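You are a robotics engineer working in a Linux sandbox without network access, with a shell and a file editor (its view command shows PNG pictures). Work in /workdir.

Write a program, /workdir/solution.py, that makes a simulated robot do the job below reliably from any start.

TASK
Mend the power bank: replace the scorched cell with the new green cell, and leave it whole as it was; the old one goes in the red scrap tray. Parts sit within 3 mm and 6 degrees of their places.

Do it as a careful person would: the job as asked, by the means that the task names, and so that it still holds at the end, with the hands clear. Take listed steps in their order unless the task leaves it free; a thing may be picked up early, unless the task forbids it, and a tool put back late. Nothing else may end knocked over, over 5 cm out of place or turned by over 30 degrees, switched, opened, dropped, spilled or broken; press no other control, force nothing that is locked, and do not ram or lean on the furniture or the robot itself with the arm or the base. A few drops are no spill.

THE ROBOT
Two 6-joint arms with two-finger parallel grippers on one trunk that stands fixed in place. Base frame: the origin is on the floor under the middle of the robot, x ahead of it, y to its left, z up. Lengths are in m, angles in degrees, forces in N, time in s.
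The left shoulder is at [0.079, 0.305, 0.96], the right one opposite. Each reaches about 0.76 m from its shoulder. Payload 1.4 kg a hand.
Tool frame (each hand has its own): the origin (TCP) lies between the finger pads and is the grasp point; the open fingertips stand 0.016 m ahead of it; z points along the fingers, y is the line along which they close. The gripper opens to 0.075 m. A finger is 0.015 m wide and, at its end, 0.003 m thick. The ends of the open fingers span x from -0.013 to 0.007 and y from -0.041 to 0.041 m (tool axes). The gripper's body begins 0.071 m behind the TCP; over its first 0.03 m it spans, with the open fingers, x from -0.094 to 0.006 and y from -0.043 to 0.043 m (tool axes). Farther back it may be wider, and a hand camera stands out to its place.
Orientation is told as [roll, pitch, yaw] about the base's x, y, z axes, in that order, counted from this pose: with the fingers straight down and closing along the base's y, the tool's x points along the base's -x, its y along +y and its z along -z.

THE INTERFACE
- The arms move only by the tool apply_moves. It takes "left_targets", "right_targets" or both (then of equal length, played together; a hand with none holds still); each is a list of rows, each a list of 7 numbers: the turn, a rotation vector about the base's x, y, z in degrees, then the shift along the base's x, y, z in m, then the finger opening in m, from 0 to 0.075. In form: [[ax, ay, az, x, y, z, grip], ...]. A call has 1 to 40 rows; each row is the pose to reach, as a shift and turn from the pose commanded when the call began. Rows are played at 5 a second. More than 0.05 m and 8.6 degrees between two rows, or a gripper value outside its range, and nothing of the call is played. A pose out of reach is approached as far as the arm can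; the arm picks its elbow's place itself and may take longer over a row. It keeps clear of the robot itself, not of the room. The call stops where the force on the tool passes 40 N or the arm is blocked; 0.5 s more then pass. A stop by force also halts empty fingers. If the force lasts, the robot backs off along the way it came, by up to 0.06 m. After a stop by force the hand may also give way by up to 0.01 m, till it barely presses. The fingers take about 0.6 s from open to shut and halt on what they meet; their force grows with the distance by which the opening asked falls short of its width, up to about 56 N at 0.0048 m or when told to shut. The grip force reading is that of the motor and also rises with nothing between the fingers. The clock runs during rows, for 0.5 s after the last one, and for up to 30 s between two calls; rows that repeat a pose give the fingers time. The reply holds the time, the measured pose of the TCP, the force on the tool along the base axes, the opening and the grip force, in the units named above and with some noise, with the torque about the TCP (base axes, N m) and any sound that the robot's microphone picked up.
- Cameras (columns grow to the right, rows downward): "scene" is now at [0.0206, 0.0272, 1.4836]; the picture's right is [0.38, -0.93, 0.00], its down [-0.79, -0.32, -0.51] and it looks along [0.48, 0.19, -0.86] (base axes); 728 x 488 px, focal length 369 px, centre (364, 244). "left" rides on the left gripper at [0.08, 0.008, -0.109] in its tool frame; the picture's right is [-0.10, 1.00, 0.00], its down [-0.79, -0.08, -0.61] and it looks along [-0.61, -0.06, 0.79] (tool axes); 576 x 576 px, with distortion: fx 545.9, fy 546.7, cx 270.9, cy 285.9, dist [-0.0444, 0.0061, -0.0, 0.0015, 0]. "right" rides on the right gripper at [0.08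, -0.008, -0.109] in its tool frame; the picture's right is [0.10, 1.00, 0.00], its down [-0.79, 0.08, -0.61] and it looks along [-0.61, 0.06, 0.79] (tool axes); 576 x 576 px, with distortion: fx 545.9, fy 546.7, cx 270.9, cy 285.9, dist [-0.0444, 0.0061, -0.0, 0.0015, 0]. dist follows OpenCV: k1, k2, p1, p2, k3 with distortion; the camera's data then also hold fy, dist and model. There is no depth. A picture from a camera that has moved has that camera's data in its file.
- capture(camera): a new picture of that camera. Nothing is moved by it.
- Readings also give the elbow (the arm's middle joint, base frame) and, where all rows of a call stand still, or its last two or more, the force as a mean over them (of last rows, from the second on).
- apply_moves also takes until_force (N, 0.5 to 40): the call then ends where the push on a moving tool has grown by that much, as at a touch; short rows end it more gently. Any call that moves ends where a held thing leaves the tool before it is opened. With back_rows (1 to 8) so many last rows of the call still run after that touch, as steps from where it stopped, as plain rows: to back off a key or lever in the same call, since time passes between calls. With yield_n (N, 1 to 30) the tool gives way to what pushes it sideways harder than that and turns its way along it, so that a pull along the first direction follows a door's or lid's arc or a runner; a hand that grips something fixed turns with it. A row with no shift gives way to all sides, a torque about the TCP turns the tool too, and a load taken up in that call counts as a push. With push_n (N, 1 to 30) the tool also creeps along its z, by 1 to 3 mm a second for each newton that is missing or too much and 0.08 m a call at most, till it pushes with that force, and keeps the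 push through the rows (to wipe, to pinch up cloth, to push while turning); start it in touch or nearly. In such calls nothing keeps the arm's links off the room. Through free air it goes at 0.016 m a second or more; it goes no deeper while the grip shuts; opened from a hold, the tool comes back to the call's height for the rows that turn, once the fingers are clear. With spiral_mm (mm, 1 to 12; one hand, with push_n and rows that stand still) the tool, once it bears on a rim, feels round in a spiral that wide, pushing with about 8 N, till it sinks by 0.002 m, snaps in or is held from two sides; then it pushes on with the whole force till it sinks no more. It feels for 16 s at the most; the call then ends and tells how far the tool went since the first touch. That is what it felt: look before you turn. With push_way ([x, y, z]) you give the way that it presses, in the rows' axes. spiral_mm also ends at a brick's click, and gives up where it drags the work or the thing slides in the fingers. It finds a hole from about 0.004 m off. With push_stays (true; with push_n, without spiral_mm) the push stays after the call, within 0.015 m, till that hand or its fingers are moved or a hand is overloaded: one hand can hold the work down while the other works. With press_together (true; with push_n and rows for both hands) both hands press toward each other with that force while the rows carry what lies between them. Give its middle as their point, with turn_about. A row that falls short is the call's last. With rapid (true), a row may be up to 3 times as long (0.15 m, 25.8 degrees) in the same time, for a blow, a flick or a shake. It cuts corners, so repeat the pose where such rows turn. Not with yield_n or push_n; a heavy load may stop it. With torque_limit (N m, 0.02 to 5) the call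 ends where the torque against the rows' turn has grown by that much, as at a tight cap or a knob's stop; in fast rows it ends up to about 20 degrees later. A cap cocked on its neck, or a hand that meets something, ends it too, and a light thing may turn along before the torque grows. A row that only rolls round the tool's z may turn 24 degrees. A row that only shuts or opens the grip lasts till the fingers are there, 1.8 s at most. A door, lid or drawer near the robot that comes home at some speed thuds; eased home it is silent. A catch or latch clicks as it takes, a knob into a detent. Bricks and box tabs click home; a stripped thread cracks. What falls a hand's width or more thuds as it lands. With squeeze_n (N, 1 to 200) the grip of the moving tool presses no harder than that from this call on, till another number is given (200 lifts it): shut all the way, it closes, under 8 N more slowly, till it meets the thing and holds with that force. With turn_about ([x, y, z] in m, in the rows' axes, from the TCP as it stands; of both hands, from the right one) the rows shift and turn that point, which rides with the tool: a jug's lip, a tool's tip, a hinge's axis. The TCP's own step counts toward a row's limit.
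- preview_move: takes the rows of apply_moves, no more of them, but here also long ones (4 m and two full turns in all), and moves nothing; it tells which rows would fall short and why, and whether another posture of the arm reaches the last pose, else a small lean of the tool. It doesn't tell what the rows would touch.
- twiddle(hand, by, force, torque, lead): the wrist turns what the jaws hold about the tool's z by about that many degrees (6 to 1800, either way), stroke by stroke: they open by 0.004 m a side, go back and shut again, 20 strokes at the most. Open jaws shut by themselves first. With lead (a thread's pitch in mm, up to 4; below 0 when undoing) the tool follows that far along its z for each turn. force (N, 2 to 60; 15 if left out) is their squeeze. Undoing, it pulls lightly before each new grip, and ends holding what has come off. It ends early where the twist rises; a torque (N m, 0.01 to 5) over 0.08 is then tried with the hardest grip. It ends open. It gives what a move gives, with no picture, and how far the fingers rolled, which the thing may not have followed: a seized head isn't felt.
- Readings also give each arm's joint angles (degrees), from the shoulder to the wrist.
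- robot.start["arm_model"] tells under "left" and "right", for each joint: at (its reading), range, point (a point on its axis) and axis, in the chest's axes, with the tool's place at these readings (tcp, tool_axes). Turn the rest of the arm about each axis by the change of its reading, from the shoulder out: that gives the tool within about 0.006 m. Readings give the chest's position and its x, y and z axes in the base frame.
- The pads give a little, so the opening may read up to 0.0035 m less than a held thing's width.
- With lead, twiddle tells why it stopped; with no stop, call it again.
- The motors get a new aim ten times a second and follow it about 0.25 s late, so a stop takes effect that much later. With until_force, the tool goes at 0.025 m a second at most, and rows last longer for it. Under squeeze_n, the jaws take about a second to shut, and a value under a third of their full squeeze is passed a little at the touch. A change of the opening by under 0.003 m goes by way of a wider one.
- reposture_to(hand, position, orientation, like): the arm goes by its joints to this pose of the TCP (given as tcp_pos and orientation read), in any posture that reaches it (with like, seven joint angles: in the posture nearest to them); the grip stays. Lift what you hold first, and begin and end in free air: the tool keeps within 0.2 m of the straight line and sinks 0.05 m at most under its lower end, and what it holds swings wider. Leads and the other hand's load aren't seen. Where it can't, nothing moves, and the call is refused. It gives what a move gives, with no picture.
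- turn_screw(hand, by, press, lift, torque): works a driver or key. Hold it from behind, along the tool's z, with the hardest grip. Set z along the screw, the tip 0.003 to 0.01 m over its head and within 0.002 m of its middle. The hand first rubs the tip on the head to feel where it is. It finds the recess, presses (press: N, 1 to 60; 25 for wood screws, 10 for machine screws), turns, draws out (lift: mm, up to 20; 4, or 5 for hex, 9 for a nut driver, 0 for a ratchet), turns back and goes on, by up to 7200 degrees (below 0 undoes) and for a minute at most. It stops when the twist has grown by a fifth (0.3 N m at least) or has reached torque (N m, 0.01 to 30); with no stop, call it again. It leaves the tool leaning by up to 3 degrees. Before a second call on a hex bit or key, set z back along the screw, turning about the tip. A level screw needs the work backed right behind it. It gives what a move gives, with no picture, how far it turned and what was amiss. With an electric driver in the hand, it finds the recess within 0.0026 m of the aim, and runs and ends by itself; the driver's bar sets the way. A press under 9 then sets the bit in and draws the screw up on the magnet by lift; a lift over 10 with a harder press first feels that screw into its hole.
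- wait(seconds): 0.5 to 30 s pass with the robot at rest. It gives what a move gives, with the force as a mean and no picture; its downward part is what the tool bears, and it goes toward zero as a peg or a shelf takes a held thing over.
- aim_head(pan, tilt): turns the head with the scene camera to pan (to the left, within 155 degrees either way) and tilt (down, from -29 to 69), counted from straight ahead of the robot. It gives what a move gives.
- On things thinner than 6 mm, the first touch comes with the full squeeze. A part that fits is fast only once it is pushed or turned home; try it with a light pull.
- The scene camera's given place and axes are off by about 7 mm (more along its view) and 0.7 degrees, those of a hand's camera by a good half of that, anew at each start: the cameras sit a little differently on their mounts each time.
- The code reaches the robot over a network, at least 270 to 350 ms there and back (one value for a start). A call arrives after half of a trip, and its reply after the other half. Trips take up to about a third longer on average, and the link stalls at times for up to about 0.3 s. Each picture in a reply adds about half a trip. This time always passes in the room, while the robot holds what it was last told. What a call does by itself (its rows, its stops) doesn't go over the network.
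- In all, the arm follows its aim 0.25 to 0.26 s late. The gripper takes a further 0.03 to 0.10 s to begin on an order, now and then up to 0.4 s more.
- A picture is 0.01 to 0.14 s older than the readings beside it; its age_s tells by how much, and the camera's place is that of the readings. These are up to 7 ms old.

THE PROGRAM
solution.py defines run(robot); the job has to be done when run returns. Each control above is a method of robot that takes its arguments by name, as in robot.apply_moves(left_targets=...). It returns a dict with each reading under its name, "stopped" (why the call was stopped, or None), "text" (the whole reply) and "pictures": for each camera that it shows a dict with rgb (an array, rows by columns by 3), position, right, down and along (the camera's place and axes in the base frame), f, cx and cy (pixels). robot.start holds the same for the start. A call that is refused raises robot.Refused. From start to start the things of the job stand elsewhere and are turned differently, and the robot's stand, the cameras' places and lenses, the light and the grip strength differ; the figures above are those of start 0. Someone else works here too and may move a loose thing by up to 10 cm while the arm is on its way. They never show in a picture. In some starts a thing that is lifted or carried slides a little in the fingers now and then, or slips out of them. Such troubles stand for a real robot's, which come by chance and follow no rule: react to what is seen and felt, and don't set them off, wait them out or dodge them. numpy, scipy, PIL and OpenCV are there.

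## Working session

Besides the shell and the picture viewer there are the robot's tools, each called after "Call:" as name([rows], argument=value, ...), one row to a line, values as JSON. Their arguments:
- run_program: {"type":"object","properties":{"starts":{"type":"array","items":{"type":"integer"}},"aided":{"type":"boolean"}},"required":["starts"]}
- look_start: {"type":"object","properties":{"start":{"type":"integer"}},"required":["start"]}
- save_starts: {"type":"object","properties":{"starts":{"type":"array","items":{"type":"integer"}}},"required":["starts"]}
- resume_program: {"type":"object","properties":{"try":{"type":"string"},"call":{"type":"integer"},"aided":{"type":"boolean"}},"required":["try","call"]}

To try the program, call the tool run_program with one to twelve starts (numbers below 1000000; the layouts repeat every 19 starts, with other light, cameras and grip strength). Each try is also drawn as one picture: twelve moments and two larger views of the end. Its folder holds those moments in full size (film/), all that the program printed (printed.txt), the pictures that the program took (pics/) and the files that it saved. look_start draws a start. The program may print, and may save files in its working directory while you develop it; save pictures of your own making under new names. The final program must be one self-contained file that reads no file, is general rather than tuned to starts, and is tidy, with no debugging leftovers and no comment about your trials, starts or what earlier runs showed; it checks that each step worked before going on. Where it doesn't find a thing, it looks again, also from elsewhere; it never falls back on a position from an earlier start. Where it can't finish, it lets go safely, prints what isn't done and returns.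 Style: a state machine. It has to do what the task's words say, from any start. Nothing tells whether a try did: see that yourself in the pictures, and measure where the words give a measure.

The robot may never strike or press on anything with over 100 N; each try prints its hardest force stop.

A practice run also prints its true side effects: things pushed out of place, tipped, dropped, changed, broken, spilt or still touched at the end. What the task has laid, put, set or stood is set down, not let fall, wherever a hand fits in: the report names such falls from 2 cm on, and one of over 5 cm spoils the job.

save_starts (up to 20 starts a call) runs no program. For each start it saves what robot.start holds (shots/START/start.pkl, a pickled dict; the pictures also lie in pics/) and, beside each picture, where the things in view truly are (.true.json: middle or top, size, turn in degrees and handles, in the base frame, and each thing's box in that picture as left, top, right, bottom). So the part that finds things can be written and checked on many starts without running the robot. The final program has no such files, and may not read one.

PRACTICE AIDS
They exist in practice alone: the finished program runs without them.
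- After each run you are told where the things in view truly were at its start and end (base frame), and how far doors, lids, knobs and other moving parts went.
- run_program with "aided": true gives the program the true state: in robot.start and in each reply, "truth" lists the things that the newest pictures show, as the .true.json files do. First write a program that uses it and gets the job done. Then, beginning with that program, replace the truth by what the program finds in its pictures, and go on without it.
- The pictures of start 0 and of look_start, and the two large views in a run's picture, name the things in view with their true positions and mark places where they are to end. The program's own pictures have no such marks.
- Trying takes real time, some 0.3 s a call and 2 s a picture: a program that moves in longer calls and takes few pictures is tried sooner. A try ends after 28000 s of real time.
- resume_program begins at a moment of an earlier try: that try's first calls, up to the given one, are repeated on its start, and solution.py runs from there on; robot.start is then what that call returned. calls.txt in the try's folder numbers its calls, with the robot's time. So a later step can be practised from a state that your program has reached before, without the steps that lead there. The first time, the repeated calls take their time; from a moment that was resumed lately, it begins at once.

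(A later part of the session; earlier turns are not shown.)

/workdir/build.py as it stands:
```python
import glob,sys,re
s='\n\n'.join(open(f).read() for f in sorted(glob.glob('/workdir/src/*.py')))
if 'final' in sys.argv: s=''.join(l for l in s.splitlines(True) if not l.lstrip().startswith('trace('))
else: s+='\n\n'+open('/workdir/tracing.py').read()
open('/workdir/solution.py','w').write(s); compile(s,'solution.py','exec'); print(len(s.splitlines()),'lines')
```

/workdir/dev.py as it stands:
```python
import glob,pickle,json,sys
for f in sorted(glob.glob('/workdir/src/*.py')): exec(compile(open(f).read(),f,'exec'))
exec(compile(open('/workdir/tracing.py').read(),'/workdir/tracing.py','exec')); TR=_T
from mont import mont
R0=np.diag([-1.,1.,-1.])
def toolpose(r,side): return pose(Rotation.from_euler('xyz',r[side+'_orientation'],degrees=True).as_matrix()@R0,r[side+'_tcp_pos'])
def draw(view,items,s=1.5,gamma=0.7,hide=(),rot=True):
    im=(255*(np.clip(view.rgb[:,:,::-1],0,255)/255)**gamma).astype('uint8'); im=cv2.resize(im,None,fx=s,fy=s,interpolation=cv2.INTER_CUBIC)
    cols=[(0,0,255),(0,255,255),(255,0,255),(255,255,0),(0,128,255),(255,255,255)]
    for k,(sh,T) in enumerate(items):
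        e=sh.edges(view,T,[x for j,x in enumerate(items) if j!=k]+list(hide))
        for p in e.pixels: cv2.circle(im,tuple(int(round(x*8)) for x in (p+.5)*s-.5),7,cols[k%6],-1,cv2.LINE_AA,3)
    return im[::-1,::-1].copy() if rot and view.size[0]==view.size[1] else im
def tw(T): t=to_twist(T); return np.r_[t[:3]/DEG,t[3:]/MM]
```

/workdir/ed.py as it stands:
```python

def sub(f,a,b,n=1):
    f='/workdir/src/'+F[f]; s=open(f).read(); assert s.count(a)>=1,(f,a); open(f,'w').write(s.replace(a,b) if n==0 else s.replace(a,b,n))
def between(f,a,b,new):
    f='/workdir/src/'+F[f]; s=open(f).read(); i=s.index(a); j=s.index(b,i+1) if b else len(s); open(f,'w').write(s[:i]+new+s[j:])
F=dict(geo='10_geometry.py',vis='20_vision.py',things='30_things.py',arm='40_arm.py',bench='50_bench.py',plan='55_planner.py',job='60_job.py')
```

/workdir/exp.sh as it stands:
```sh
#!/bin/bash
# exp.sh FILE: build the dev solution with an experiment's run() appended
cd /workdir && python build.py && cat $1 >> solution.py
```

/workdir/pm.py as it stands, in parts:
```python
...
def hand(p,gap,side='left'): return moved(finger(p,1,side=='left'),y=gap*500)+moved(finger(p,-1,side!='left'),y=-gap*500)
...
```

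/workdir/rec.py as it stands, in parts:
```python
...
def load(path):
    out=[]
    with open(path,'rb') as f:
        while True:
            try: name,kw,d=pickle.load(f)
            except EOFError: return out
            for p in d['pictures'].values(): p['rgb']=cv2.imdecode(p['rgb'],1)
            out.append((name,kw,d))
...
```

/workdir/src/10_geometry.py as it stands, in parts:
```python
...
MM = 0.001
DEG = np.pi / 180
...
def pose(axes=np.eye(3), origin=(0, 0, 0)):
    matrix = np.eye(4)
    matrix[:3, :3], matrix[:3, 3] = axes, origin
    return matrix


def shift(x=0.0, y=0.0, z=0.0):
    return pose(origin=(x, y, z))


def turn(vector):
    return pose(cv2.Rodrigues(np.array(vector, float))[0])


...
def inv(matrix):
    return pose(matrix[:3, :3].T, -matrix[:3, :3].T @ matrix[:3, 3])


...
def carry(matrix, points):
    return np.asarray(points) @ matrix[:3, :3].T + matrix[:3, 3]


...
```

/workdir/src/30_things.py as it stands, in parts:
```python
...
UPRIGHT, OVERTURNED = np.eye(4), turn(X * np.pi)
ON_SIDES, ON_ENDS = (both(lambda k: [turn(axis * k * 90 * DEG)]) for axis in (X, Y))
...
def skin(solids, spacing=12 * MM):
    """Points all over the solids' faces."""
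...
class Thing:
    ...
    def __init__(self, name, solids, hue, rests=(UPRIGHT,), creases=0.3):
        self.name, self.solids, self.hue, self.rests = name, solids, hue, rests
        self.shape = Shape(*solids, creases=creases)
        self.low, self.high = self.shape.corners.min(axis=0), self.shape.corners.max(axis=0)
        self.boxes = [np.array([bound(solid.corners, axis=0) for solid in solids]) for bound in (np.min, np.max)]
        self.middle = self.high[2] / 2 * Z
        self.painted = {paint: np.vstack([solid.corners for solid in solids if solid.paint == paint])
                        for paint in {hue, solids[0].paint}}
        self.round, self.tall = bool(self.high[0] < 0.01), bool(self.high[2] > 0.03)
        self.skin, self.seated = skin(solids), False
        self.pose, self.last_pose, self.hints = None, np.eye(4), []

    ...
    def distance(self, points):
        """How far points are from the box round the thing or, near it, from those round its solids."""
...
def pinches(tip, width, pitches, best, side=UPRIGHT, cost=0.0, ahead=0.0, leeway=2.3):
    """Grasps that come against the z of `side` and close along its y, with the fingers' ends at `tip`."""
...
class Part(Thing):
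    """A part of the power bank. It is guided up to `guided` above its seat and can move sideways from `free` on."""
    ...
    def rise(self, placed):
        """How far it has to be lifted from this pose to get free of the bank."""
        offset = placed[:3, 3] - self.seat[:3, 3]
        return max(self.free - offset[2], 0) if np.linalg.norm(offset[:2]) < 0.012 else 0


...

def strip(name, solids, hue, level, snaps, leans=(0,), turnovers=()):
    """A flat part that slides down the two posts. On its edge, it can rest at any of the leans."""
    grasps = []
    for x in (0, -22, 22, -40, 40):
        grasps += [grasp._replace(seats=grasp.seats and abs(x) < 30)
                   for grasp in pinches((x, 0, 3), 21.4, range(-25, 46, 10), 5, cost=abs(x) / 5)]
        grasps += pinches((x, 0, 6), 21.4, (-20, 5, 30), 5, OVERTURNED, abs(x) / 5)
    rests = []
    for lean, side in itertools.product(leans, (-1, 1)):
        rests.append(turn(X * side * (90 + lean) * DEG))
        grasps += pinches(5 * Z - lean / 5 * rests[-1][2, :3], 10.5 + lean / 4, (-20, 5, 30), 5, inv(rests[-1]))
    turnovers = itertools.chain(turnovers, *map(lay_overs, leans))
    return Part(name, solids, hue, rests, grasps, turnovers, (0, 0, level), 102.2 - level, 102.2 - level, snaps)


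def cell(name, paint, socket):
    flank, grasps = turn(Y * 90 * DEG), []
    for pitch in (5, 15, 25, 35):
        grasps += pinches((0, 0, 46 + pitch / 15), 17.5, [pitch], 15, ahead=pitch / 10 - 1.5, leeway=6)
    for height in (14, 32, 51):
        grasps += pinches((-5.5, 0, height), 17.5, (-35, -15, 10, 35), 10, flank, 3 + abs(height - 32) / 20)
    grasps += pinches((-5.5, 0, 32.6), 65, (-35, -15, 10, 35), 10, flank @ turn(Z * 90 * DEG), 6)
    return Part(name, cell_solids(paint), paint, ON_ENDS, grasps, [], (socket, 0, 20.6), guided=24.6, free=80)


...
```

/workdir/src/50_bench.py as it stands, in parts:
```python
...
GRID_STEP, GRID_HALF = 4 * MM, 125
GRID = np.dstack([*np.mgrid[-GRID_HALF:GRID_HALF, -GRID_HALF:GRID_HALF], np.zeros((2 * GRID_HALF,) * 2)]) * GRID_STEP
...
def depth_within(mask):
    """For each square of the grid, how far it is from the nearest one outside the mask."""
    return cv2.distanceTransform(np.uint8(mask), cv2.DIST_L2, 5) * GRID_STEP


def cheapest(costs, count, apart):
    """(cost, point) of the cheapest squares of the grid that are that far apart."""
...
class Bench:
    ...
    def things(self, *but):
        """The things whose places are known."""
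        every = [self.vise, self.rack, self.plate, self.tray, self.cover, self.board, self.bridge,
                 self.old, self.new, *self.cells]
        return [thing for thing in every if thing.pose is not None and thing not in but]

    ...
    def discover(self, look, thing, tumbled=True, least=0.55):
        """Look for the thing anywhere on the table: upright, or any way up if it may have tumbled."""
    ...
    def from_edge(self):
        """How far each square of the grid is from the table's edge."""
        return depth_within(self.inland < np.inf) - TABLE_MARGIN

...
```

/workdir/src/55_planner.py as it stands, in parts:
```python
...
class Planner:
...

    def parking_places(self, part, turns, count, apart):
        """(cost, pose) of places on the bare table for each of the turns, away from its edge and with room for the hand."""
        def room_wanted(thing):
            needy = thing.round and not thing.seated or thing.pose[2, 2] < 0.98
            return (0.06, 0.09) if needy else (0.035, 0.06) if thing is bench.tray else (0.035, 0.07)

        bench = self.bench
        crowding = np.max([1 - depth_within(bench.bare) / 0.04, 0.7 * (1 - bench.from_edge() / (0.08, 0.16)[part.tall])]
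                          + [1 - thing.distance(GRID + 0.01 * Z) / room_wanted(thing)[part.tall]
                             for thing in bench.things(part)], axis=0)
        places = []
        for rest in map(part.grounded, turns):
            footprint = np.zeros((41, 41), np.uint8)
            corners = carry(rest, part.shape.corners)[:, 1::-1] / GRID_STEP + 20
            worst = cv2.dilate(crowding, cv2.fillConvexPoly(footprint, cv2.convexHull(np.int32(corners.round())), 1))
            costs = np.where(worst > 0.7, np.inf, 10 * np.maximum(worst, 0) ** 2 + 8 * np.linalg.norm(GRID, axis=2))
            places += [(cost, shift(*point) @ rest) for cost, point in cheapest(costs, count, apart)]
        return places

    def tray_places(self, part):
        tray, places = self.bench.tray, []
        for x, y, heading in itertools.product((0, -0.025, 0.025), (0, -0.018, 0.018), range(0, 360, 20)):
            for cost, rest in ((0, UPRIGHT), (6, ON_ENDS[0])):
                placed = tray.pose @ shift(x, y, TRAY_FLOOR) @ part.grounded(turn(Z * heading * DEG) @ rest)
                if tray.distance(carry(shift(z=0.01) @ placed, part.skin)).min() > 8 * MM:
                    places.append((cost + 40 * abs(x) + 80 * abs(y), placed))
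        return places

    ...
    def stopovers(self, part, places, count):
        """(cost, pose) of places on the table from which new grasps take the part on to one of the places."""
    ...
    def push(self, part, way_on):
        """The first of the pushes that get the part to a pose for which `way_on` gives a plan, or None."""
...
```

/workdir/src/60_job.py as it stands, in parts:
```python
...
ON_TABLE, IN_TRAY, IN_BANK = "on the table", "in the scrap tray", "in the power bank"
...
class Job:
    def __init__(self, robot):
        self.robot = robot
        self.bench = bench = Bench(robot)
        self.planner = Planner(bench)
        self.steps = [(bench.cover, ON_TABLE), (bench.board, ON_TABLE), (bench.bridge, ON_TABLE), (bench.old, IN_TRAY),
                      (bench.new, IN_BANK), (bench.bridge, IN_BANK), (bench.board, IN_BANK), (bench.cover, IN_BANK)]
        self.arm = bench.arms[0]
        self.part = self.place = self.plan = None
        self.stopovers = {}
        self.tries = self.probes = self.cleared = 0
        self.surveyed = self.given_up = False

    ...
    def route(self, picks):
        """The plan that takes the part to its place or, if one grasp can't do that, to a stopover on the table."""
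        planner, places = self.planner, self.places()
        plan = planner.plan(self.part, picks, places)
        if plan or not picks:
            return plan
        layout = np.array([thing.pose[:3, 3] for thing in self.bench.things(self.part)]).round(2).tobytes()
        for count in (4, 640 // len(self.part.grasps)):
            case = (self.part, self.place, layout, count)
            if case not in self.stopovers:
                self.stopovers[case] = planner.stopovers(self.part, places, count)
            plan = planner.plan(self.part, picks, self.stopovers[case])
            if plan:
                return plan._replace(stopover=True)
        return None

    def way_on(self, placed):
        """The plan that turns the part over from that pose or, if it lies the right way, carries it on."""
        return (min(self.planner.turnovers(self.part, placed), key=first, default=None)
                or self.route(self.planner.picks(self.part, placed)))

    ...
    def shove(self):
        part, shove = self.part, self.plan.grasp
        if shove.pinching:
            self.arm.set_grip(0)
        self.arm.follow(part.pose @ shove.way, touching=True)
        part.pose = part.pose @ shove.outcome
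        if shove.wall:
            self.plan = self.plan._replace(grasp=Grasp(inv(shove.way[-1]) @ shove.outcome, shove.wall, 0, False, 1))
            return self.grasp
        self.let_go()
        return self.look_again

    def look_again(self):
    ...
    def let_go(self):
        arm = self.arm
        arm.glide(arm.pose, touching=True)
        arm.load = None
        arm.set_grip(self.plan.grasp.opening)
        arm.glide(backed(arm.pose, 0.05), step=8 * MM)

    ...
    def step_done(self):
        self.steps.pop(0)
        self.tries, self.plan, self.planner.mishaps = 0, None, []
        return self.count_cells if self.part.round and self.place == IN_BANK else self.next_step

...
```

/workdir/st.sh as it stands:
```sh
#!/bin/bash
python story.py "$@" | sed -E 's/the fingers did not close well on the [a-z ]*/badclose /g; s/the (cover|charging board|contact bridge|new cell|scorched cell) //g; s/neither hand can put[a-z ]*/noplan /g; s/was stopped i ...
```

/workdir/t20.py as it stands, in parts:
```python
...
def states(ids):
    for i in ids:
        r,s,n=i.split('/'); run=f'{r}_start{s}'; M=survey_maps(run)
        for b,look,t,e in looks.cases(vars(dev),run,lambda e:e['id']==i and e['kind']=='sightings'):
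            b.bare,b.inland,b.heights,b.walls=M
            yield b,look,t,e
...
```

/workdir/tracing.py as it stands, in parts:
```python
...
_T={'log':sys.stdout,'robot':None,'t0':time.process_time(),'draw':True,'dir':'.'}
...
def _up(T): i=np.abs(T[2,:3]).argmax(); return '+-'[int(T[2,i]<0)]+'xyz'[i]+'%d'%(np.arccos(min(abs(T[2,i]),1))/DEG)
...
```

View /workdir/runs/033_start355/film.png

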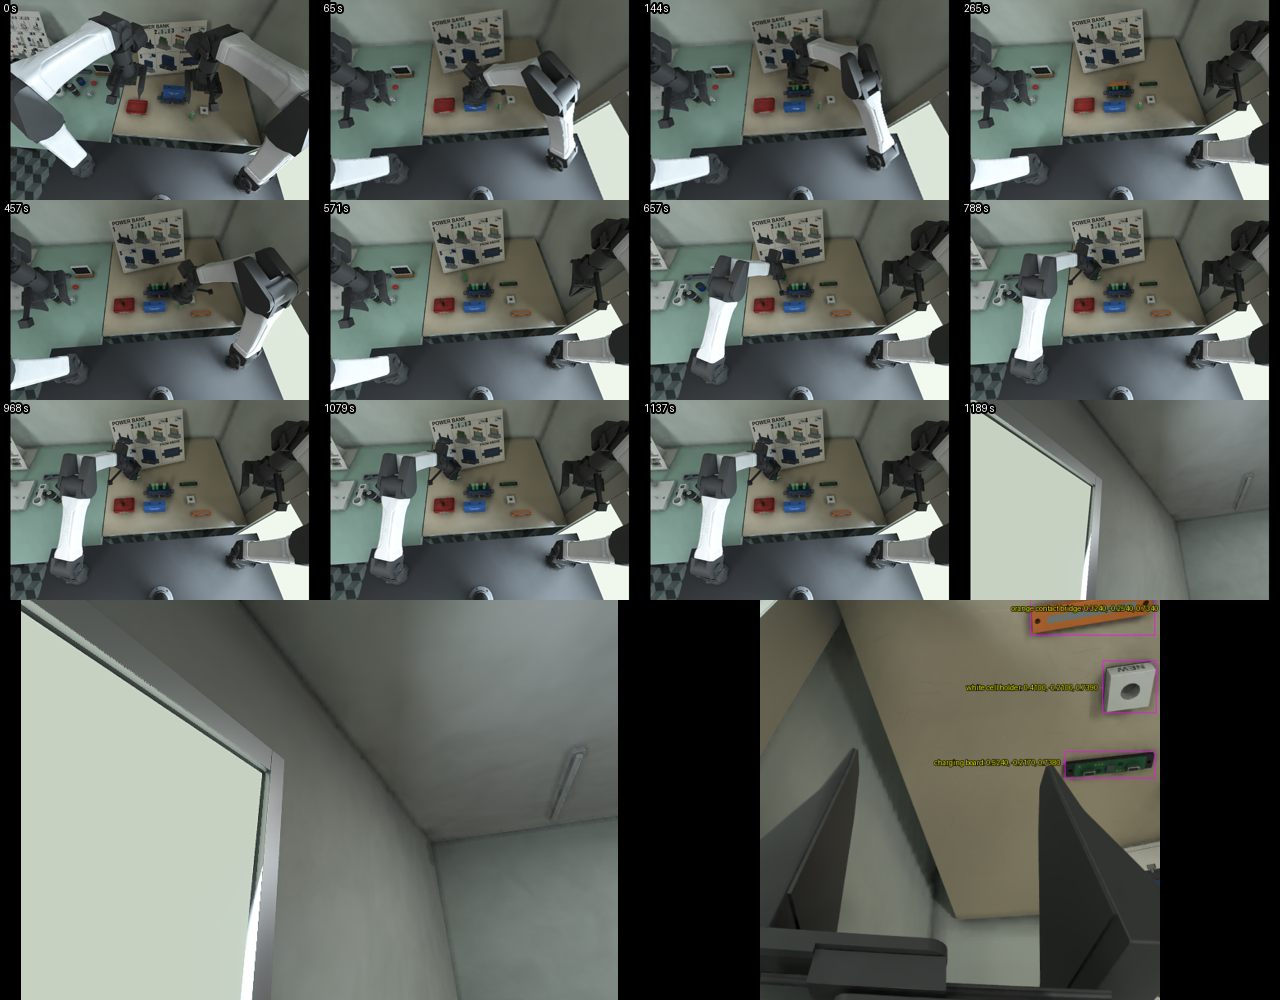

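```bash
cd /workdir; export OMP_NUM_THREADS=1 OPENBLAS_NUM_THREADS=1; cat t20.py | head -30; cat > p.py <<'EOF'
from ed import *
between('things','def strip(','def cell(','''def strip(name, solids, hue, level, snaps, leans=(0,), turnovers=()):
    """A flat part that slides down the two posts. On its edge, it can rest at any of the leans.

    Unless it has turnovers of its own, it is righted from its back by way of standing on an end.
    """
    grasps, rests = [], []
    for x in (0, -22, 22, -40, 40):
        grasps += [grasp._replace(seats=grasp.seats and abs(x) < 30)
                   for grasp in pinches((x, 0, 3), 21.4, range(-25, 46, 10), 5, cost=abs(x) / 5)]
        grasps += pinches((x, 0, 6), 21.4, (-20, 5, 30), 5, OVERTURNED, abs(x) / 5)
    for lean, side in itertools.product(leans, (-1, 1)):
        rests.append(turn(X * side * (90 + lean) * DEG))
        grasps += pinches(5 * Z - lean / 5 * rests[-1][2, :3], 10.5 + lean / 4, (-20, 5, 30), 5, inv(rests[-1]))
    if not turnovers:
        rests += ON_ENDS
        for x, (z, side) in itertools.product((-30, 30), ((3, UPRIGHT), (6, OVERTURNED))):
            grasps += pinches((x, 0, z), 21.4, (-55, -40, 45, 55), 5, side, 4)
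    turnovers = itertools.chain(turnovers, *map(lay_overs, leans))
    return Part(name, solids, hue, rests, grasps, turnovers, (0, 0, level), 102.2 - level, 102.2 - level, snaps)


''')
sub('things','''self.round, self.tall = bool(self.high[0] < 0.01), bool(self.high[2] > 0.03)
        self.skin, self.seated = skin(solids), False''','''self.round, self.skin, self.seated = bool(self.high[0] < 0.01), skin(solids), False''')
between('plan','    def parking_places','    def tray_places','''    def parking_places(self, part, turns, count, apart):
        """(cost, pose) for each of the turns: places on the bare table, off its edge and with room for the hand."""
        def room_wanted(thing):
            needy = thing.round and not thing.seated or thing.pose[2, 2] < 0.98
            return (0.06, 0.09) if needy else (0.035, 0.06) if thing is bench.tray else (0.035, 0.07)

        @functools.lru_cache
        def crowding(tall):
            return np.max([1 - depth_within(bench.bare) / 0.04, 0.7 * (1 - bench.from_edge() / (0.08, 0.16)[tall])]
                          + [1 - thing.distance(GRID + 0.01 * Z) / room_wanted(thing)[tall]
                             for thing in bench.things(part)], axis=0)

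        bench, places = self.bench, []
        for rest in map(part.grounded, turns):
            corners = carry(rest, part.shape.corners)
            outline = cv2.convexHull(np.int32((corners[:, 1::-1] / GRID_STEP + 20).round()))
            footprint = cv2.fillConvexPoly(np.zeros((41, 41), np.uint8), outline, 1)
            worst = cv2.dilate(crowding(bool(max(part.high[2], corners[:, 2].max()) > 0.04)), footprint)
            costs = np.where(worst > 0.7, np.inf, 10 * np.maximum(worst, 0) ** 2 + 8 * np.linalg.norm(GRID, axis=2))
            places += [(cost, shift(*point) @ rest) for cost, point in cheapest(costs, count, apart)]
        return places

''')
sub('job','self.stopovers = {}','self.stopovers, self.visited = {}, []')
sub('job','''            plan = planner.plan(self.part, picks, self.stopovers[case])
''','''            fresh = [(cost, placed) for cost, placed in self.stopovers[case]
                     if not any(np.allclose(placed, other, atol=0.02) for other in self.visited)]
            plan = planner.plan(self.part, picks, fresh)
''')
sub('job','''        self.let_go()
        return self.look_again if self.plan.stopover''','''        self.let_go()
        self.visited.append(self.plan.goal)
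        return self.look_again if self.plan.stopover''')
sub('job','self.tries, self.plan, self.planner.mishaps = 0, None, []','self.tries, self.plan, self.visited, self.planner.mishaps = 0, None, [], []')
EOF
PYTHONPATH=. python p.py; grep -n "\.tall" src/*.py; python build.py
cat > t44.py <<'EOF'
from t20 import *
from dev import _up
for b,look,t,e in states(sys.argv[1:]):
    b.discover(look,t); J=Job.__new__(Job); J.bench=b; J.planner=P=Planner(b); J.part=t; J.place=IN_BANK; J.stopovers={}; J.visited=[]
    for k in range(5):
        t0=time.time(); p=J.way_on(t.pose) or P.push(t,J.way_on)
        print(e['id'],t.name,_up(t.pose),(carry(t.pose,t.middle)/MM).round(),round(time.time()-t0),'s',p and (round(p.cost),p.arm.side,type(p.grasp).__name__,_up(p.goal),(p.source@inv(p.grasp.hold))[:3,2].round(2),(p.goal@inv(p.grasp.hold))[:3,2].round(2),(inv(p.grasp.hold)[:3,3]/MM).round()),flush=True)
        if not p or t.rise(p.goal): break
        t.pose=p.goal; J.visited.append(p.goal)
EOF
grep -h "sightings contact" runs/033_start{312,358,359,362}/log.txt | cut -c1-80
```

```text
from dev import *
import dev,looks,time
from dev import _up
dev.trace=lambda *a:None
def survey_maps(run):
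    for b,look,t,e in looks.cases(vars(dev),run,lambda e:e['state']=='survey' and e['name']=='new cell'):
        b.map_table(look); b.discover(look,t,tumbled=False); b.map_heights(look); return b.bare,b.inland,b.heights,b.walls
def states(ids):
    for i in ids:
        r,s,n=i.split('/'); run=f'{r}_start{s}'; M=survey_maps(run)
        for b,look,t,e in looks.cases(vars(dev),run,lambda e:e['id']==i and e['kind']=='sightings'):
            b.bare,b.inland,b.heights,b.walls=M
            yield b,look,t,e
if __name__=='__main__':
  for b,look,t,e in states(sys.argv[1:]):
    b.discover(look,t); P=Planner(b); t0=time.time()
    ease=lambda: min(((round(p.cost,1),p.arm.side,round(p.grasp.opening/MM)) for p in P.turnovers(t,t.pose)+P.picks(t,t.pose)),default=None)
    print(e['id'],t.name,_up(t.pose),(carry(t.pose,t.middle)/MM).round(),'hd',round(t.heading(t.pose)/DEG),'true',e['true'] and (e['true'][0]/MM).round(),'walls',np.round(b.walls,2),ease(),round(time.time()-t0))
    for o in b.loose():
        if o is not t and o.distance(carry(t.pose,t.middle)[None])[0]<.12:
            p,o.pose=o.pose,None; print('    without',o.name,ease()); o.pose=p
2081 lines
 101    sightings contact bridge | -z0 s1.12 m0.79 [ 121. -131.    5.] | +z0 s1.
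 103    sightings contact bridge | -z0 s1.49 m0.91 [ 118. -131.    4.] | -z0 s1.
 106    sightings contact bridge | -z0 s1.36 m0.79 [ 121. -131.    4.] | -z0 s1.
 108    sightings contact bridge | -z0 s1.71 m0.92 [ 118. -130.    4.] | -z0 s1.
 111    sightings contact bridge | -z0 s1.37 m0.79 [ 120. -131.    4.] | -z0 s1.
 113    sightings contact bridge | -z0 s1.72 m0.91 [ 119. -130.    4.] | -z0 s1.
  73    sightings contact bridge | -z0 s0.83 m0.66 [  7. 135.   5.] | -y0 s0.78 
  75    sightings contact bridge | -z0 s1.34 m0.89 [  6. 131.   4.] | -z0 s1.34 
  85    sightings contact bridge | -z0 s1.19 m0.65 [  7. 135.   5.] | -z0 s1.17 
  87    sightings contact bridge | -z0 s1.67 m0.90 [  6. 131.   4.] | -z0 s1.67 
  90    sightings contact bridge | -z0 s1.19 m0.65 [  7. 135.   5.] | -z0 s1.17 
  92    sightings contact bridge | -z0 s1.67 m0.90 [  6. 131.   4.] | -z0 s1.67 
 219    sightings contact bridge TRUE [ 1. 63.  4.] yaw 10.0 tilt 180
 221    sightings contact bridge | -z0 s1.33 m0.81 [-0. 63.  4.] | -z0 s1.19 m0.
 224    sightings contact bridge TRUE [ 1. 63.  4.] yaw 10.0 tilt 180
 226    sightings contact bridge | -z0 s1.70 m0.92 [ 0. 63.  5.] | -z0 s1.70 m0.
 229    sightings contact bridge TRUE [ 1. 63.  4.] yaw 10.0 tilt 180
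 231    sightings contact bridge | -z0 s1.72 m0.93 [ 0. 63.  4.] | -z0 s1.72 m0.
 194    sightings contact bridge TRUE [ 67. -48.   4.] yaw -1.0 tilt 180
 196    sightings contact bridge TRUE [ 67. -48.   4.] yaw -1.0 tilt 180
 198    sightings contact bridge TRUE [ 67. -48.   4.] yaw -1.0 tilt 180
 200    sightings contact bridge TRUE [ 67. -48.   4.] yaw -1.0 tilt 180
 202    sightings contact bridge | -z0 s1.40 m0.87 [ 66. -48.   4.] | -z2 s1.27 
 205    sightings contact bridge | -z0 s1.26 m0.69 [ 66. -47.   4.] | -z0 s1.10 
 207    sightings contact bridge | -z0 s1.60 m0.88 [ 67. -48.   4.] | -z0 s1.60 
 210    sightings contact bridge | -z0 s1.28 m0.69 [ 66. -47.   4.] | -z1 s1.17 
 212    sightings contact bridge | -z0 s1.63 m0.89 [ 66. -48.   4.] | -z0 s1.63 
```

```bash
cd /workdir; export OMP_NUM_THREADS=1 OPENBLAS_NUM_THREADS=1; (timeout 560 python t44.py 033/312/103 033/358/75 > o1.txt 2>&1 & timeout 560 python t44.py 033/359/221 033/362/202 > o2.txt 2>&1; wait); cat o1.txt o2.txt
```

```text
033/312/103 contact bridge -z0 [ 118. -131.    4.] 137 s (100, 'left', 'Grasp', '-z0', array([ 0.47,  0.17, -0.86]), array([ 0.43,  0.25, -0.87]), array([ 13.,  -0., -11.]))
033/312/103 contact bridge -z0 [ 288. -100.    5.] 2 s (72, 'left', 'Grasp', '-x0', array([ 0.61,  0.35, -0.71]), array([-0.35,  0.61, -0.71]), array([-42.,  -0., -10.]))
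033/312/103 contact bridge -x0 [ 128. -128.   54.] 1 s (46, 'left', 'Grasp', '-x0', array([ 0.29, -0.5 , -0.82]), array([ 0.5 ,  0.29, -0.82]), array([-42.,   0.,  18.]))
033/312/103 contact bridge -x0 [272. -68.  54.] 0 s (14, 'left', 'Grasp', '+z0', array([ 0.78,  0.45, -0.42]), array([ 0.42, -0.  , -0.91]), array([-28.,   0.,  20.]))
033/358/75 contact bridge -z0 [  6. 131.   4.] 138 s (88, 'left', 'Grasp', '-z0', array([ 0.49, -0.12, -0.86]), array([-0.25,  0.43, -0.87]), array([ -9.,  -0., -11.]))
033/358/75 contact bridge -z0 [-168.   -8.    5.] 1 s (65, 'left', 'Grasp', '-x0', array([-0.35,  0.61, -0.71]), array([ 0.61, -0.35, -0.71]), array([-42.,  -0., -10.]))
033/358/75 contact bridge -x0 [-164.    0.   54.] 1 s (39, 'left', 'Grasp', '-x0', array([-0.5 ,  0.29, -0.82]), array([-0.29,  0.5 , -0.82]), array([-43.,   0.,  17.]))
033/358/75 contact bridge -x0 [-164.    0.   54.] 1 s (13, 'left', 'Grasp', '+z0', array([-0.41,  0.71, -0.57]), array([ 0.57,  0.  , -0.82]), array([-32.,   0.,  20.]))
033/359/221 contact bridge -z0 [-0. 63.  4.] 136 s (84, 'right', 'Grasp', '-z0', array([ 0.09,  0.01, -1.  ]), array([ 0.08,  0.04, -1.  ]), array([ -2.,  -0., -10.]))
033/359/221 contact bridge -z0 [ -84. -152.    5.] 2 s (60, 'right', 'Grasp', '+x0', array([-0.43, -0.25, -0.87]), array([-0.87,  0.  , -0.5 ]), array([ 31.,  -0., -11.]))
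033/359/221 contact bridge +x0 [ -64. -116.   54.] 1 s (38, 'left', 'Grasp', '+x0', array([ 0.57,  0.  , -0.82]), array([-0.29,  0.5 , -0.82]), array([42.,  0., 18.]))
033/359/221 contact bridge +x0 [-168.   40.   54.] 1 s (14, 'right', 'Grasp', '+z0', array([-0.45,  0.78, -0.42]), array([-0.42,  0.  , -0.91]), array([28.,  0., 20.]))
033/362/202 contact bridge -z0 [ 66. -48.   4.] 126 s (98, 'right', 'Grasp', '-z0', array([-0.5 ,  0.  , -0.87]), array([-0.43,  0.25, -0.87]), array([ 31.,  -0., -11.]))
033/362/202 contact bridge -z0 [-192.  -28.    5.] 2 s (71, 'left', 'Grasp', '+x0', array([-0.43,  0.25, -0.87]), array([-0.75,  0.43, -0.5 ]), array([ 31.,  -0., -11.]))
033/362/202 contact bridge +x0 [-184.  -28.   54.] 1 s (49, 'left', 'Grasp', '+x0', array([ 0.5 , -0.29, -0.82]), array([-0.5 ,  0.29, -0.82]), array([43., -0., 17.]))
033/362/202 contact bridge +x0 [-184.  -28.   54.] 0 s (21, 'right', 'Grasp', '+z0', array([-0.78,  0.45, -0.42]), array([-0.42,  0.  , -0.91]), array([28.,  0., 20.]))
```

```bash
cd /workdir; export OMP_NUM_THREADS=1 OPENBLAS_NUM_THREADS=1; cat > p.py <<'EOF'
from ed import *
sub('plan','''            worst = cv2.dilate(crowding(bool(max(part.high[2], corners[:, 2].max()) > 0.04)), footprint)
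            costs = np.where(worst > 0.7, np.inf, 10 * np.maximum(worst, 0) ** 2 + 8 * np.linalg.norm(GRID, axis=2))
''','''            height = max(corners[:, 2].max(), part.high[2])
            worst = cv2.dilate(crowding(bool(height > 0.04)), footprint)
            costs = np.where(worst > 0.7, np.inf, 10 * np.maximum(worst, 0) ** 2 + 8 * np.linalg.norm(GRID, axis=2))
            costs += 150 * (height - part.high[2])
''')
EOF
PYTHONPATH=. python p.py; python build.py
cat > e6.py <<'EOF'

class FlipJob(Job):
    """first lays a strip on its back, then has to right it"""
    def places(self):
        if self.place!='back': return super().places()
        return self.planner.parking_places(self.part,[turn(Z*h*DEG)@OVERTURNED for h in range(0,360,30)],count=5,apart=.04)
def run(robot):
    robot=Rec(robot); _T['robot']=robot; _T['log']=open('log.txt','w'); _T['looks']=open('looks.pkl','wb')
    j=FlipJob(robot); b=j.bench
    j.steps=j.steps[:2]+[(b.bridge,'back'),(b.bridge,IN_BANK)]
    import contextlib,io,traceback
    try:
        with contextlib.redirect_stdout(_T['log']): j.run()
        print('left',len(j.steps))
    except Exception: traceback.print_exc(file=_T['log']); _T['log'].flush(); print('CRASH')
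    robot.aim_head(pan=-150,tilt=-25)
EOF
(timeout 560 python t44.py 033/312/103 033/358/75 > o1.txt 2>&1 & timeout 560 python t44.py 033/359/221 033/362/202 > o2.txt 2>&1; wait); cat o1.txt o2.txt | sed 's/array//g; s/  */ /g; s/contact bridge//'; ./exp.sh e6.py
```

```text
2083 lines
033/312/103  -z0 [ 118. -131. 4.] 160 s (119, 'left', 'Grasp', '-z0', ([ 0.08, 0.03, -1. ]), ([ 0.09, -0. , -1. ]), ([ -2., -0., -10.]))
033/312/103  -z0 [-164. 140. 5.] 3 s (108, 'left', 'Grasp', '+x0', ([-0.64, -0. , -0.77]), ([ 0.38, 0.66, -0.64]), ([-21., -0., -11.]))
033/312/103  +x0 [-100. 152. 54.] 1 s (55, 'left', 'Grasp', '+y0', ([-0.75, 0.43, -0.5 ]), ([ 0.43, 0.25, -0.87]), ([ 9., 17., 5.]))
033/312/103  +y0 [ 272. -108. 11.] 0 s (5, 'left', 'Shove', '+z0', ([ 0.3 , 0.17, -0.94]), ([-0.17, 0.98, -0. ]), ([ 6., 21., 5.]))
033/312/103  +z0 [ 280. -121. 5.] 2 s (18, 'left', 'Grasp', '+z0', ([ 0.22, 0.13, -0.97]), ([ 0.26, -0. , -0.97]), ([ 5., -0., 20.]))
033/358/75  -z0 [ 6. 131. 4.] 156 s (104, 'left', 'Grasp', '-z0', ([ 0.49, -0.12, -0.86]), ([-0.25, 0.43, -0.87]), ([ -9., -0., -11.]))
033/358/75  -z0 [-168. -8. 5.] 1 s (81, 'left', 'Grasp', '-x0', ([-0.35, 0.61, -0.71]), ([ 0.61, -0.35, -0.71]), ([-42., -0., -10.]))
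033/358/75  -x0 [-164. 0. 54.] 1 s (42, 'left', 'Grasp', '+z0', ([-0.61, 0.35, -0.71]), ([-0.35, 0.61, -0.71]), ([-42., 0., 19.]))
033/358/75  +z0 [-168. -8. 5.] 1 s (7, 'left', 'Grasp', '+z0', ([-0.13, 0.22, -0.97]), ([ 0.26, 0. , -0.97]), ([-5., 0., 20.]))
033/359/221  -z0 [-0. 63. 4.] 161 s (114, 'right', 'Grasp', '-z0', ([ 0.09, 0.01, -1. ]), ([ 0.08, 0.04, -1. ]), ([ -2., -0., -10.]))
033/359/221  -z0 [ -84. -152. 5.] 2 s (89, 'right', 'Grasp', '+x0', ([-0.43, -0.25, -0.87]), ([-0.87, 0. , -0.5 ]), ([ 31., -0., -11.]))
033/359/221  +x0 [ -64. -116. 54.] 2 s (53, 'left', 'Grasp', '+x0', ([ 0.57, 0. , -0.82]), ([-0.29, 0.5 , -0.82]), ([42., 0., 18.]))
033/359/221  +x0 [-168. 40. 54.] 1 s (14, 'right', 'Grasp', '+z0', ([-0.45, 0.78, -0.42]), ([-0.42, 0. , -0.91]), ([28., 0., 20.]))
033/362/202  -z0 [ 66. -48. 4.] 156 s (128, 'right', 'Grasp', '-z0', ([-0.5 , 0. , -0.87]), ([-0.43, 0.25, -0.87]), ([ 31., -0., -11.]))
033/362/202  -z0 [-192. -28. 5.] 2 s (101, 'left', 'Grasp', '+x0', ([-0.43, 0.25, -0.87]), ([-0.75, 0.43, -0.5 ]), ([ 31., -0., -11.]))
033/362/202  +x0 [-184. -28. 54.] 1 s (63, 'left', 'Grasp', '+x0', ([ 0.5 , -0.29, -0.82]), ([-0.5 , 0.29, -0.82]), ([43., -0., 17.]))
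033/362/202  +x0 [-184. -28. 54.] 0 s (21, 'right', 'Grasp', '+z0', ([-0.78, 0.45, -0.42]), ([-0.42, 0. , -0.91]), ([28., 0., 20.]))
2083 lines
```

Call:
run_program(starts=[369,372,374,377,378,380], aided=true)

```text
start 369: the program ran to its end; ended at 576 s after 207 calls; force stops 0; side effects: none; picture: runs/034_start369/film.png
truly, at the start (base frame, m): new green cell middle [0.582, 0.304, 0.763], turned 3.0 degrees; blue cover middle [0.431, 0.389, 0.807], turned -45.0 degrees; red scrap tray top [0.233, 0.474, 0.734], turned -45.0 degrees; red scrap tray middle [0.233, 0.474, 0.742], turned -45.0 degrees; zoom lens middle [0.007, 0.792, 0.776], turned -45.0 degrees
truly, at the end (base frame, m): green cell middle [0.409, 0.411, 0.783], turned -45.0 degrees; new green cell middle [0.582, 0.304, 0.763], turned 3.0 degrees; orange contact bridge middle [0.431, 0.389, 0.82], turned -45.0 degrees; blue cover middle [0.355, 0.302, 0.769], turned -45.0 degrees
left 0

start 372: the program ran to its end; ended at 754 s after 284 calls; force stops 0; side effects: none; picture: runs/034_start372/film.png
truly, at the start (base frame, m): new green cell middle [0.489, 0.32, 0.763], turned -81.0 degrees; blue cover middle [0.431, 0.247, 0.807], turned -45.0 degrees; red scrap tray top [0.353, 0.195, 0.734], turned -60.0 degrees; red scrap tray middle [0.353, 0.195, 0.742], turned -60.0 degrees; power bank leaflet middle [0.556, 0.483, 0.863], turned -43.0 degrees; white cell holder middle [0.509, 0.071, 0.739], turned -45.0 degrees
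truly, at the end (base frame, m): green cell middle [0.409, 0.27, 0.783], turned -45.0 degrees; new green cell middle [0.468, 0.343, 0.739], turned -137.0 degrees; orange contact bridge middle [0.432, 0.247, 0.82], turned -45.0 degrees; red scrap tray top [0.353, 0.195, 0.734], turned -60.0 degrees; power bank leaflet middle [0.556, 0.483, 0.863], turned -43.0 degrees; red scrap tray middle [0.353, 0.195, 0.742], turned -60.0 degrees
left 0

start 374: the program ran to its end; ended at 661 s after 253 calls; force stops 0; side effects: none; picture: runs/034_start374/film.png
truly, at the start (base frame, m): new green cell middle [0.366, -0.136, 0.763], turned 108.0 degrees; blue cover middle [0.48, -0.03, 0.807], turned -90.0 degrees; red scrap tray top [0.4, 0.17, 0.734], turned -90.0 degrees; red scrap tray middle [0.4, 0.17, 0.742], turned -90.0 degrees; white cell holder middle [0.41, -0.21, 0.739], turned -90.0 degrees
truly, at the end (base frame, m): green cell middle [0.48, 0.002, 0.783], turned -90.0 degrees; green cell middle [0.48, -0.019, 0.783], turned -90.0 degrees; orange contact bridge middle [0.48, -0.03, 0.82], turned -90.0 degrees; charging board middle [0.516, -0.23, 0.738], turned -91.0 degrees; white cell holder middle [0.41, -0.21, 0.739], turned -90.0 degrees
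left 0

start 377: the program ran to its end; ended at 537 s after 212 calls; force stops 0; side effects: none; picture: runs/034_start377/film.png
truly, at the start (base frame, m): new green cell middle [0.624, 0.029, 0.763], turned 75.0 degrees; blue cover middle [0.502, 0.247, 0.807], turned -45.0 degrees; red scrap tray top [0.453, 0.131, 0.734], turned -78.0 degrees; red scrap tray middle [0.453, 0.131, 0.742], turned -78.0 degrees; white cell holder middle [0.58, 0.071, 0.739], turned -45.0 degrees
truly, at the end (base frame, m): green cell middle [0.48, 0.27, 0.783], turned -45.0 degrees; new green cell middle [0.624, 0.029, 0.763], turned 75.0 degrees; orange contact bridge middle [0.503, 0.247, 0.82], turned -45.0 degrees; red scrap tray top [0.453, 0.131, 0.734], turned -78.0 degrees
left 0

start 378: the program ran to its end; ended at 693 s after 277 calls; force stops 0; side effects: none; picture: runs/034_start378/film.png
truly, at the start (base frame, m): new green cell middle [0.405, -0.122, 0.763], turned -22.0 degrees; blue cover middle [0.48, -0.13, 0.807], turned -90.0 degrees; red scrap tray top [0.4, 0.07, 0.734], turned -90.0 degrees; red scrap tray middle [0.4, 0.07, 0.742], turned -90.0 degrees; white cell holder middle [0.41, -0.31, 0.739], turned -90.0 degrees; power bank leaflet middle [0.668, -0.146, 0.863], turned -93.0 degrees
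truly, at the end (base frame, m): new green cell middle [0.405, -0.122, 0.763], turned -22.0 degrees; blue cover middle [0.333, -0.221, 0.769], turned -90.0 degrees; red scrap tray top [0.4, 0.07, 0.734], turned -90.0 degrees; white cell holder middle [0.41, -0.31, 0.739], turned -90.0 degrees; red scrap tray middle [0.4, 0.07, 0.742], turned -90.0 degrees
left 0

start 380: the program ran to its end; ended at 161 s after 59 calls; force stops 0; side effects: none; picture: runs/034_start380/film.png
truly, at the start (base frame, m): new green cell middle [0.456, 0.149, 0.763], turned -107.0 degrees; blue cover middle [0.467, 0.283, 0.807], turned -45.0 degrees; red scrap tray top [0.269, 0.368, 0.734], turned -45.0 degrees; red scrap tray middle [0.269, 0.368, 0.742], turned -45.0 degrees; power bank leaflet middle [0.614, 0.469, 0.863], turned -50.0 degrees; white cell holder middle [0.544, 0.106, 0.739], turned -45.0 degrees
truly, at the end (base frame, m): charging board middle [0.398, 0.454, 0.738], turned -45.0 degrees; blue cover middle [0.339, 0.204, 0.769], turned -45.0 degrees; red scrap tray middle [0.269, 0.368, 0.742], turned -45.0 degrees; power bank leaflet middle [0.614, 0.469, 0.863], turned -50.0 degrees
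left 2
```

```bash
cd /workdir; ./st.sh 034 | cut -c1-900; grep -h "MOVED\|TROUBLE" runs/034_start372/log.txt; grep "measure new cell" runs/034_start372/log.txt | sed 's/  */ /g' | cut -c1-150
```

```text
# 034_start369 cpu 563 (+z0 m0.57 [7 -115 39]) l3>+z0 (+z0 m0.76 [-208 178 8]) l68>-x0 
  89 MOVED charging board (-x0 m0.92 [133 -138 54]) l19>-z0 (-x0 m0.92 [133 -136 55]) l28>+z0 (+z0 m0.76 [-209 177 8]) l4>+z0
# 034_start372 cpu 463 (-x0 m0.93 [171 29 55]) l92>-x0 (-x0 m0.94 [99 -114 54]) r56>-x0 (-x0 m0.93 [171 30 53]) l19>-z0 (-x0 m0.92 [172 25 56]) r83>-x0 (-x0 m0.87 [105 -124 53]) l48>-x0 (-x0 m0.93 [168 29 55]) l14>+z0
# 034_start374 cpu 453 (+x0 m0.93 [-146 99 54]) l70>+x0 (+x0 m0.88 [-160 64 52]) r27>-z0 (+x0 m0.89 [-160 66 55]) l54>+x0 (+x0 m0.93 [-144 95 53]) r18>+z0 !220 the right arm can't lift li
# 034_start377 cpu 396 (+z0 m0.87 [-163 -1 5]) l64>-x0 (-x0 m0.94 [-162 -1 54]) l25>-z0 (-x0 m0.93 [-163 1 54]) l27>+z0 (+z0 m0.85 [-162 2 5]) l4>+z0
# 034_start378 cpu 431 (+x0 m0.90 [222 20 54]) r89>+x0 (+x0 m0.92 [157 13 54]) r52>+x0 (+x0 m0.91 [261 -28 53]) r16>-z0 (+x0 m0.90 [262 -26 53]) r84>+x0 (+x0 m0.92 [156 13 53]) r47>+x0 (+x0 m0.90 [225 18 53]) r11>+z0
# 034_start380 cpu 249 !57 noplan 
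```

```bash
cd /workdir; cat > t45.py <<'EOF'
import sys,pickle,numpy as np
last={}
with open(f'runs/{sys.argv[1]}/rec.pkl','rb') as f:
    n=0
    while True:
        try: e=pickle.load(f)
        except EOFError: break
        for t in e[2].get('truth') or []:
            if 'centre' in t and sys.argv[2] in t['name']:
                c=np.array(t['centre'])
                if t['name'] in last and np.abs(c-last[t['name']][1]).max()>.003: print(last[t['name']][0],'->',n,t['name'],c,t['tilt'])
                last[t['name']]=n,c
        n+=1
EOF
python t45.py 034_start372 new; python t45.py 034_start369 board | tail -4; grep -E "plan contact|travel" runs/034_start372/log.txt | sed 's/  */ /g; s/\[ /[/g' | cut -c1-150 | awk '$1>50' | head -70
```

```text
161 -> 162 new green cell [0.484 0.325 0.764] 12
163 -> 164 new green cell [0.468 0.343 0.739] 90
40 -> 41 charging board [0.43  0.389 0.857] 0
44 -> 45 charging board [0.373 0.562 0.756] 2
46 -> 47 charging board [0.374 0.562 0.741] 2
 57 plan contact bridge 129.2 left tool z [0.57 0. -0.82] at [-31.71 0. 19.53] goal -x0 [-110. 30. 110. 172. 26. 54.]
 57 travel left 0.0 [32.72 31.11 32.38]
 67 == replan contact bridge back cpu 218
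 69 plan contact bridge 120.47 left tool z [0.57 -0. -0.82] at [-30.68 0.05 20.31] goal -x0 [-110. 30. 110. 172. 26. 54.]
 69 travel left 0.06 [17.94 17.94 19.57]
 76 travel left 0.28 [6.54 6.54 50.75]
 79 travel left 0.0 [56.95 50.81 60.24]
 81 plan contact bridge 91.67 left tool z [0.5 -0.29 -0.81] at [-42.12 0. 18.15] goal -x0 [-110. 30. 110. 104. -118. 54.]
 81 travel left 0.0 [49.17 48.18 48.18]
 91 == replan contact bridge back cpu 235
 93 plan contact bridge 80.16 left tool z [0.5 -0.29 -0.81] at [-40.08 -0.02 17.74] goal -x0 [-110. 30. 110. 104. -118. 54.]
 93 travel left 0.02 [14.78 14.78 20. ]
 101 travel left 0.01 [35.05 14.21 50.65]
 104 travel left 0.0 [55.69 29.76 56.76]
 106 plan contact bridge 56.19 right tool z [-0.66 0.38 -0.65] at [-39.2 -0. -10.63] goal -x0 [-69. 69. 69. 172. 19. 54.]
 106 travel left 0.0 [49.04 30.13 55.73]
 107 travel right 0.0 [59.18 47.17 54.83]
 109 travel right 0.0 [48.91 28.03 28.03]
 111 travel right 0.0 [27.93 27.93 28.05]
 113 plan contact bridge 51.19 right tool z [-0.66 0.38 -0.65] at [-39.2 -0. -10.63] goal -x0 [-69. 69. 69. 172. 19. 54.]
 113 travel right 0.04 [26.68 26.68 44.81]
 123 == replan contact bridge back cpu 256
 125 plan contact bridge 41.54 right tool z [-0.69 0.36 -0.63] at [-39.74 -0.07 -10.13] goal -x0 [-69. 69. 69. 172. 19. 54.]
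 125 travel right 0.03 [13.62 13.62 20.02]
 135 travel right 0.0 [40.06 40.06 62.5 ]
 138 travel right 0.0 [61.81 37.58 37.58]
 140 plan contact bridge 18.99 left tool z [0.01 0.71 -0.7 ] at [-41.67 -0. -9.54] goal -z0 [180. 0. 0. 224. 72. 9.]
 140 travel right 0.0 [39.4 39.4 59.83]
 141 travel left 0.0 [56.32 36.07 47.94]
 151 == replan contact bridge back cpu 269
 153 plan contact bridge 7.57 left tool z [0.02 0.69 -0.72] at [-39.95 0. -10.56] goal -z0 [180. 0. 0. 224. 72. 9.]
 153 travel left 0.11 [17.75 14.95 15.04]
 163 plan contact bridge 121.51 left tool z [0.71 0. -0.7 ] at [-41.67 -0. -9.54] goal -x0 [-69. 69. 69. 172. 19. 54.]
 163 travel left 0.01 [15.57 15.57 15.57]
 173 == replan contact bridge in the power bank cpu 422
 175 plan contact bridge 108.8 left tool z [0.71 -0. -0.7 ] at [-41.54 -0.12 -9.41] goal -x0 [-69. 69. 69. 172. 19. 54.]
 175 travel left 0.13 [14.93 14.93 20. ]
 186 travel left 0.0 [30.25 23.57 50.75]
 189 travel left 0.0 [56.56 48.15 81.75]
 191 plan contact bridge 83.16 right tool z [0. 0.76 -0.65] at [-39.2 -0. -10.63] goal -x0 [-91. 52. 91. 106. -128. 54.]
 191 travel left 0.0 [50.42 30.3 55.73]
 192 travel right 0.0 [59.37 52.67 56.05]
 201 == replan contact bridge in the power bank cpu 435
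 203 plan contact bridge 72.53 right tool z [-0.02 0.77 -0.64] at [-38.76 -0.01 -10.96] goal -x0 [-91. 52. 91. 106. -128. 54.]
 203 travel right 0.04 [12.82 12.82 20. ]
 214 travel right 0.0 [38.46 38.46 59.67]
 217 travel right 0.0 [60.28 60.28 135.58]
 219 plan contact bridge 47.95 left tool z [0.27 -0.49 -0.82] at [-42.12 0. 18.15] goal -x0 [-110. 30. 110. 172. 26. 54.]
 219 travel right 0.0 [49.91 49.91 59.12]
 220 travel left 0.0 [54.6 32.05 51.96]
 228 == replan contact bridge in the power bank cpu 446
 230 plan contact bridge 36.07 left tool z [0.29 -0.51 -0.81] at [-42.23 -0. 18.19] goal -x0 [-110. 30. 110. 172. 26. 54.]
 230 travel left 0.0 [16.29 16.29 20. ]
 239 travel left 0.0 [37.36 37.36 50.65]
 242 travel left 0.0 [55.98 49.19 58.74]
 244 plan contact bridge 14.49 left tool z [0.72 -0.41 -0.57] at [-31.71 0. 19.53] goal +z0 [0. 0. 0. 0. 0. 86.]
 244 travel left 0.0 [46.62 17.29 17.29]
 253 == replan contact bridge in the power bank cpu 458
 255 plan contact bridge 2.99 left tool z [0.72 -0.4 -0.57] at [-32.82 0.13 19.4 ] goal +z0 [0. 0. 0. 0. 0. 86.]
 255 travel left 0.04 [15.75 15.75 20. ]
 282 travel left 0.12 [23.65 22.76 50.75]
```

```bash
cd /workdir; grep -E "(measure|sightings|MOVED) charging" runs/034_start369/log.txt | sed 's/  */ /g' | cut -c1-170; grep -c "new cell" runs/034_start372/log.txt; grep "new cell" runs/034_start372/log.txt | cut -c1-150; grep -h -B2 MOVED runs/0{24,27,29,32,33}*/log.txt | grep -v "^--" | sed 's/  */ /g' | cut -c1-170 | head -40
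```

```text
 52 measure charging board True 0.77 245 [ 0.42 0.81 0.11 0.02 -0.64 -1.57] mid [-165. 83.3 11.12] TRUE [-162.63 82.02 8. ] yaw 0.0 tilt 0
 62 measure charging board True 0.78 5 [ 0.01 0.01 -0.34 0.05 -1.17 -0.11] mid [-164.95 82.13 11. ] TRUE [-162.63 82.02 8. ] yaw 0.0 tilt 0
 89 measure charging board False 0.5 5 [ 0.01 -0. 0.14 -0.04 -2.56 -0.24] mid [-165.05 80.74 10.86] TRUE [-162.63 82.02 8. ] yaw 0.0 tilt 0
 89 sightings charging board | +z0 s0.92 m0.55 [-214. 80. 9.] TRUE [-162.63 82.02 8. ] yaw 0.0 tilt 0
 89 MOVED charging board
 113 measure charging board False 0.36 10 [ 0.01 -0. 0.04 -0.31 -0.27 -0.01] mid [-214.24 79.6 8.54] TRUE [-162.63 82.02 8. ] yaw 0.0 tilt 0
 113 sightings charging board TRUE [-162.63 82.02 8. ] yaw 0.0 tilt 0
 136 measure charging board False 0.38 10 [ 0.02 -0.01 -0.08 -1.81 -1.43 -0.4 ] mid [-215.74 78.44 8.14] TRUE [-162.63 82.02 8. ] yaw 0.0 tilt 0
 136 sightings charging board TRUE [-162.63 82.02 8. ] yaw 0.0 tilt 0
 161 measure charging board False 0.35 10 [ 0.01 -0. 0.05 -0.07 -0.35 -0.02] mid [-213.99 79.52 8.52] TRUE [-162.63 82.02 8. ] yaw 0.0 tilt 0
 161 sightings charging board TRUE [-162.63 82.02 8. ] yaw 0.0 tilt 0
 184 measure charging board True 0.59 8 [ 0.01 -0. 0.02 -0.27 -0.48 -0.03] mid [-214.19 79.39 8.51] TRUE [-162.63 82.02 8. ] yaw 0.0 tilt 0
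1
   6    sightings new cell TRUE [-10.61  92.63  33.  ] yaw -36.0 tilt 0
```

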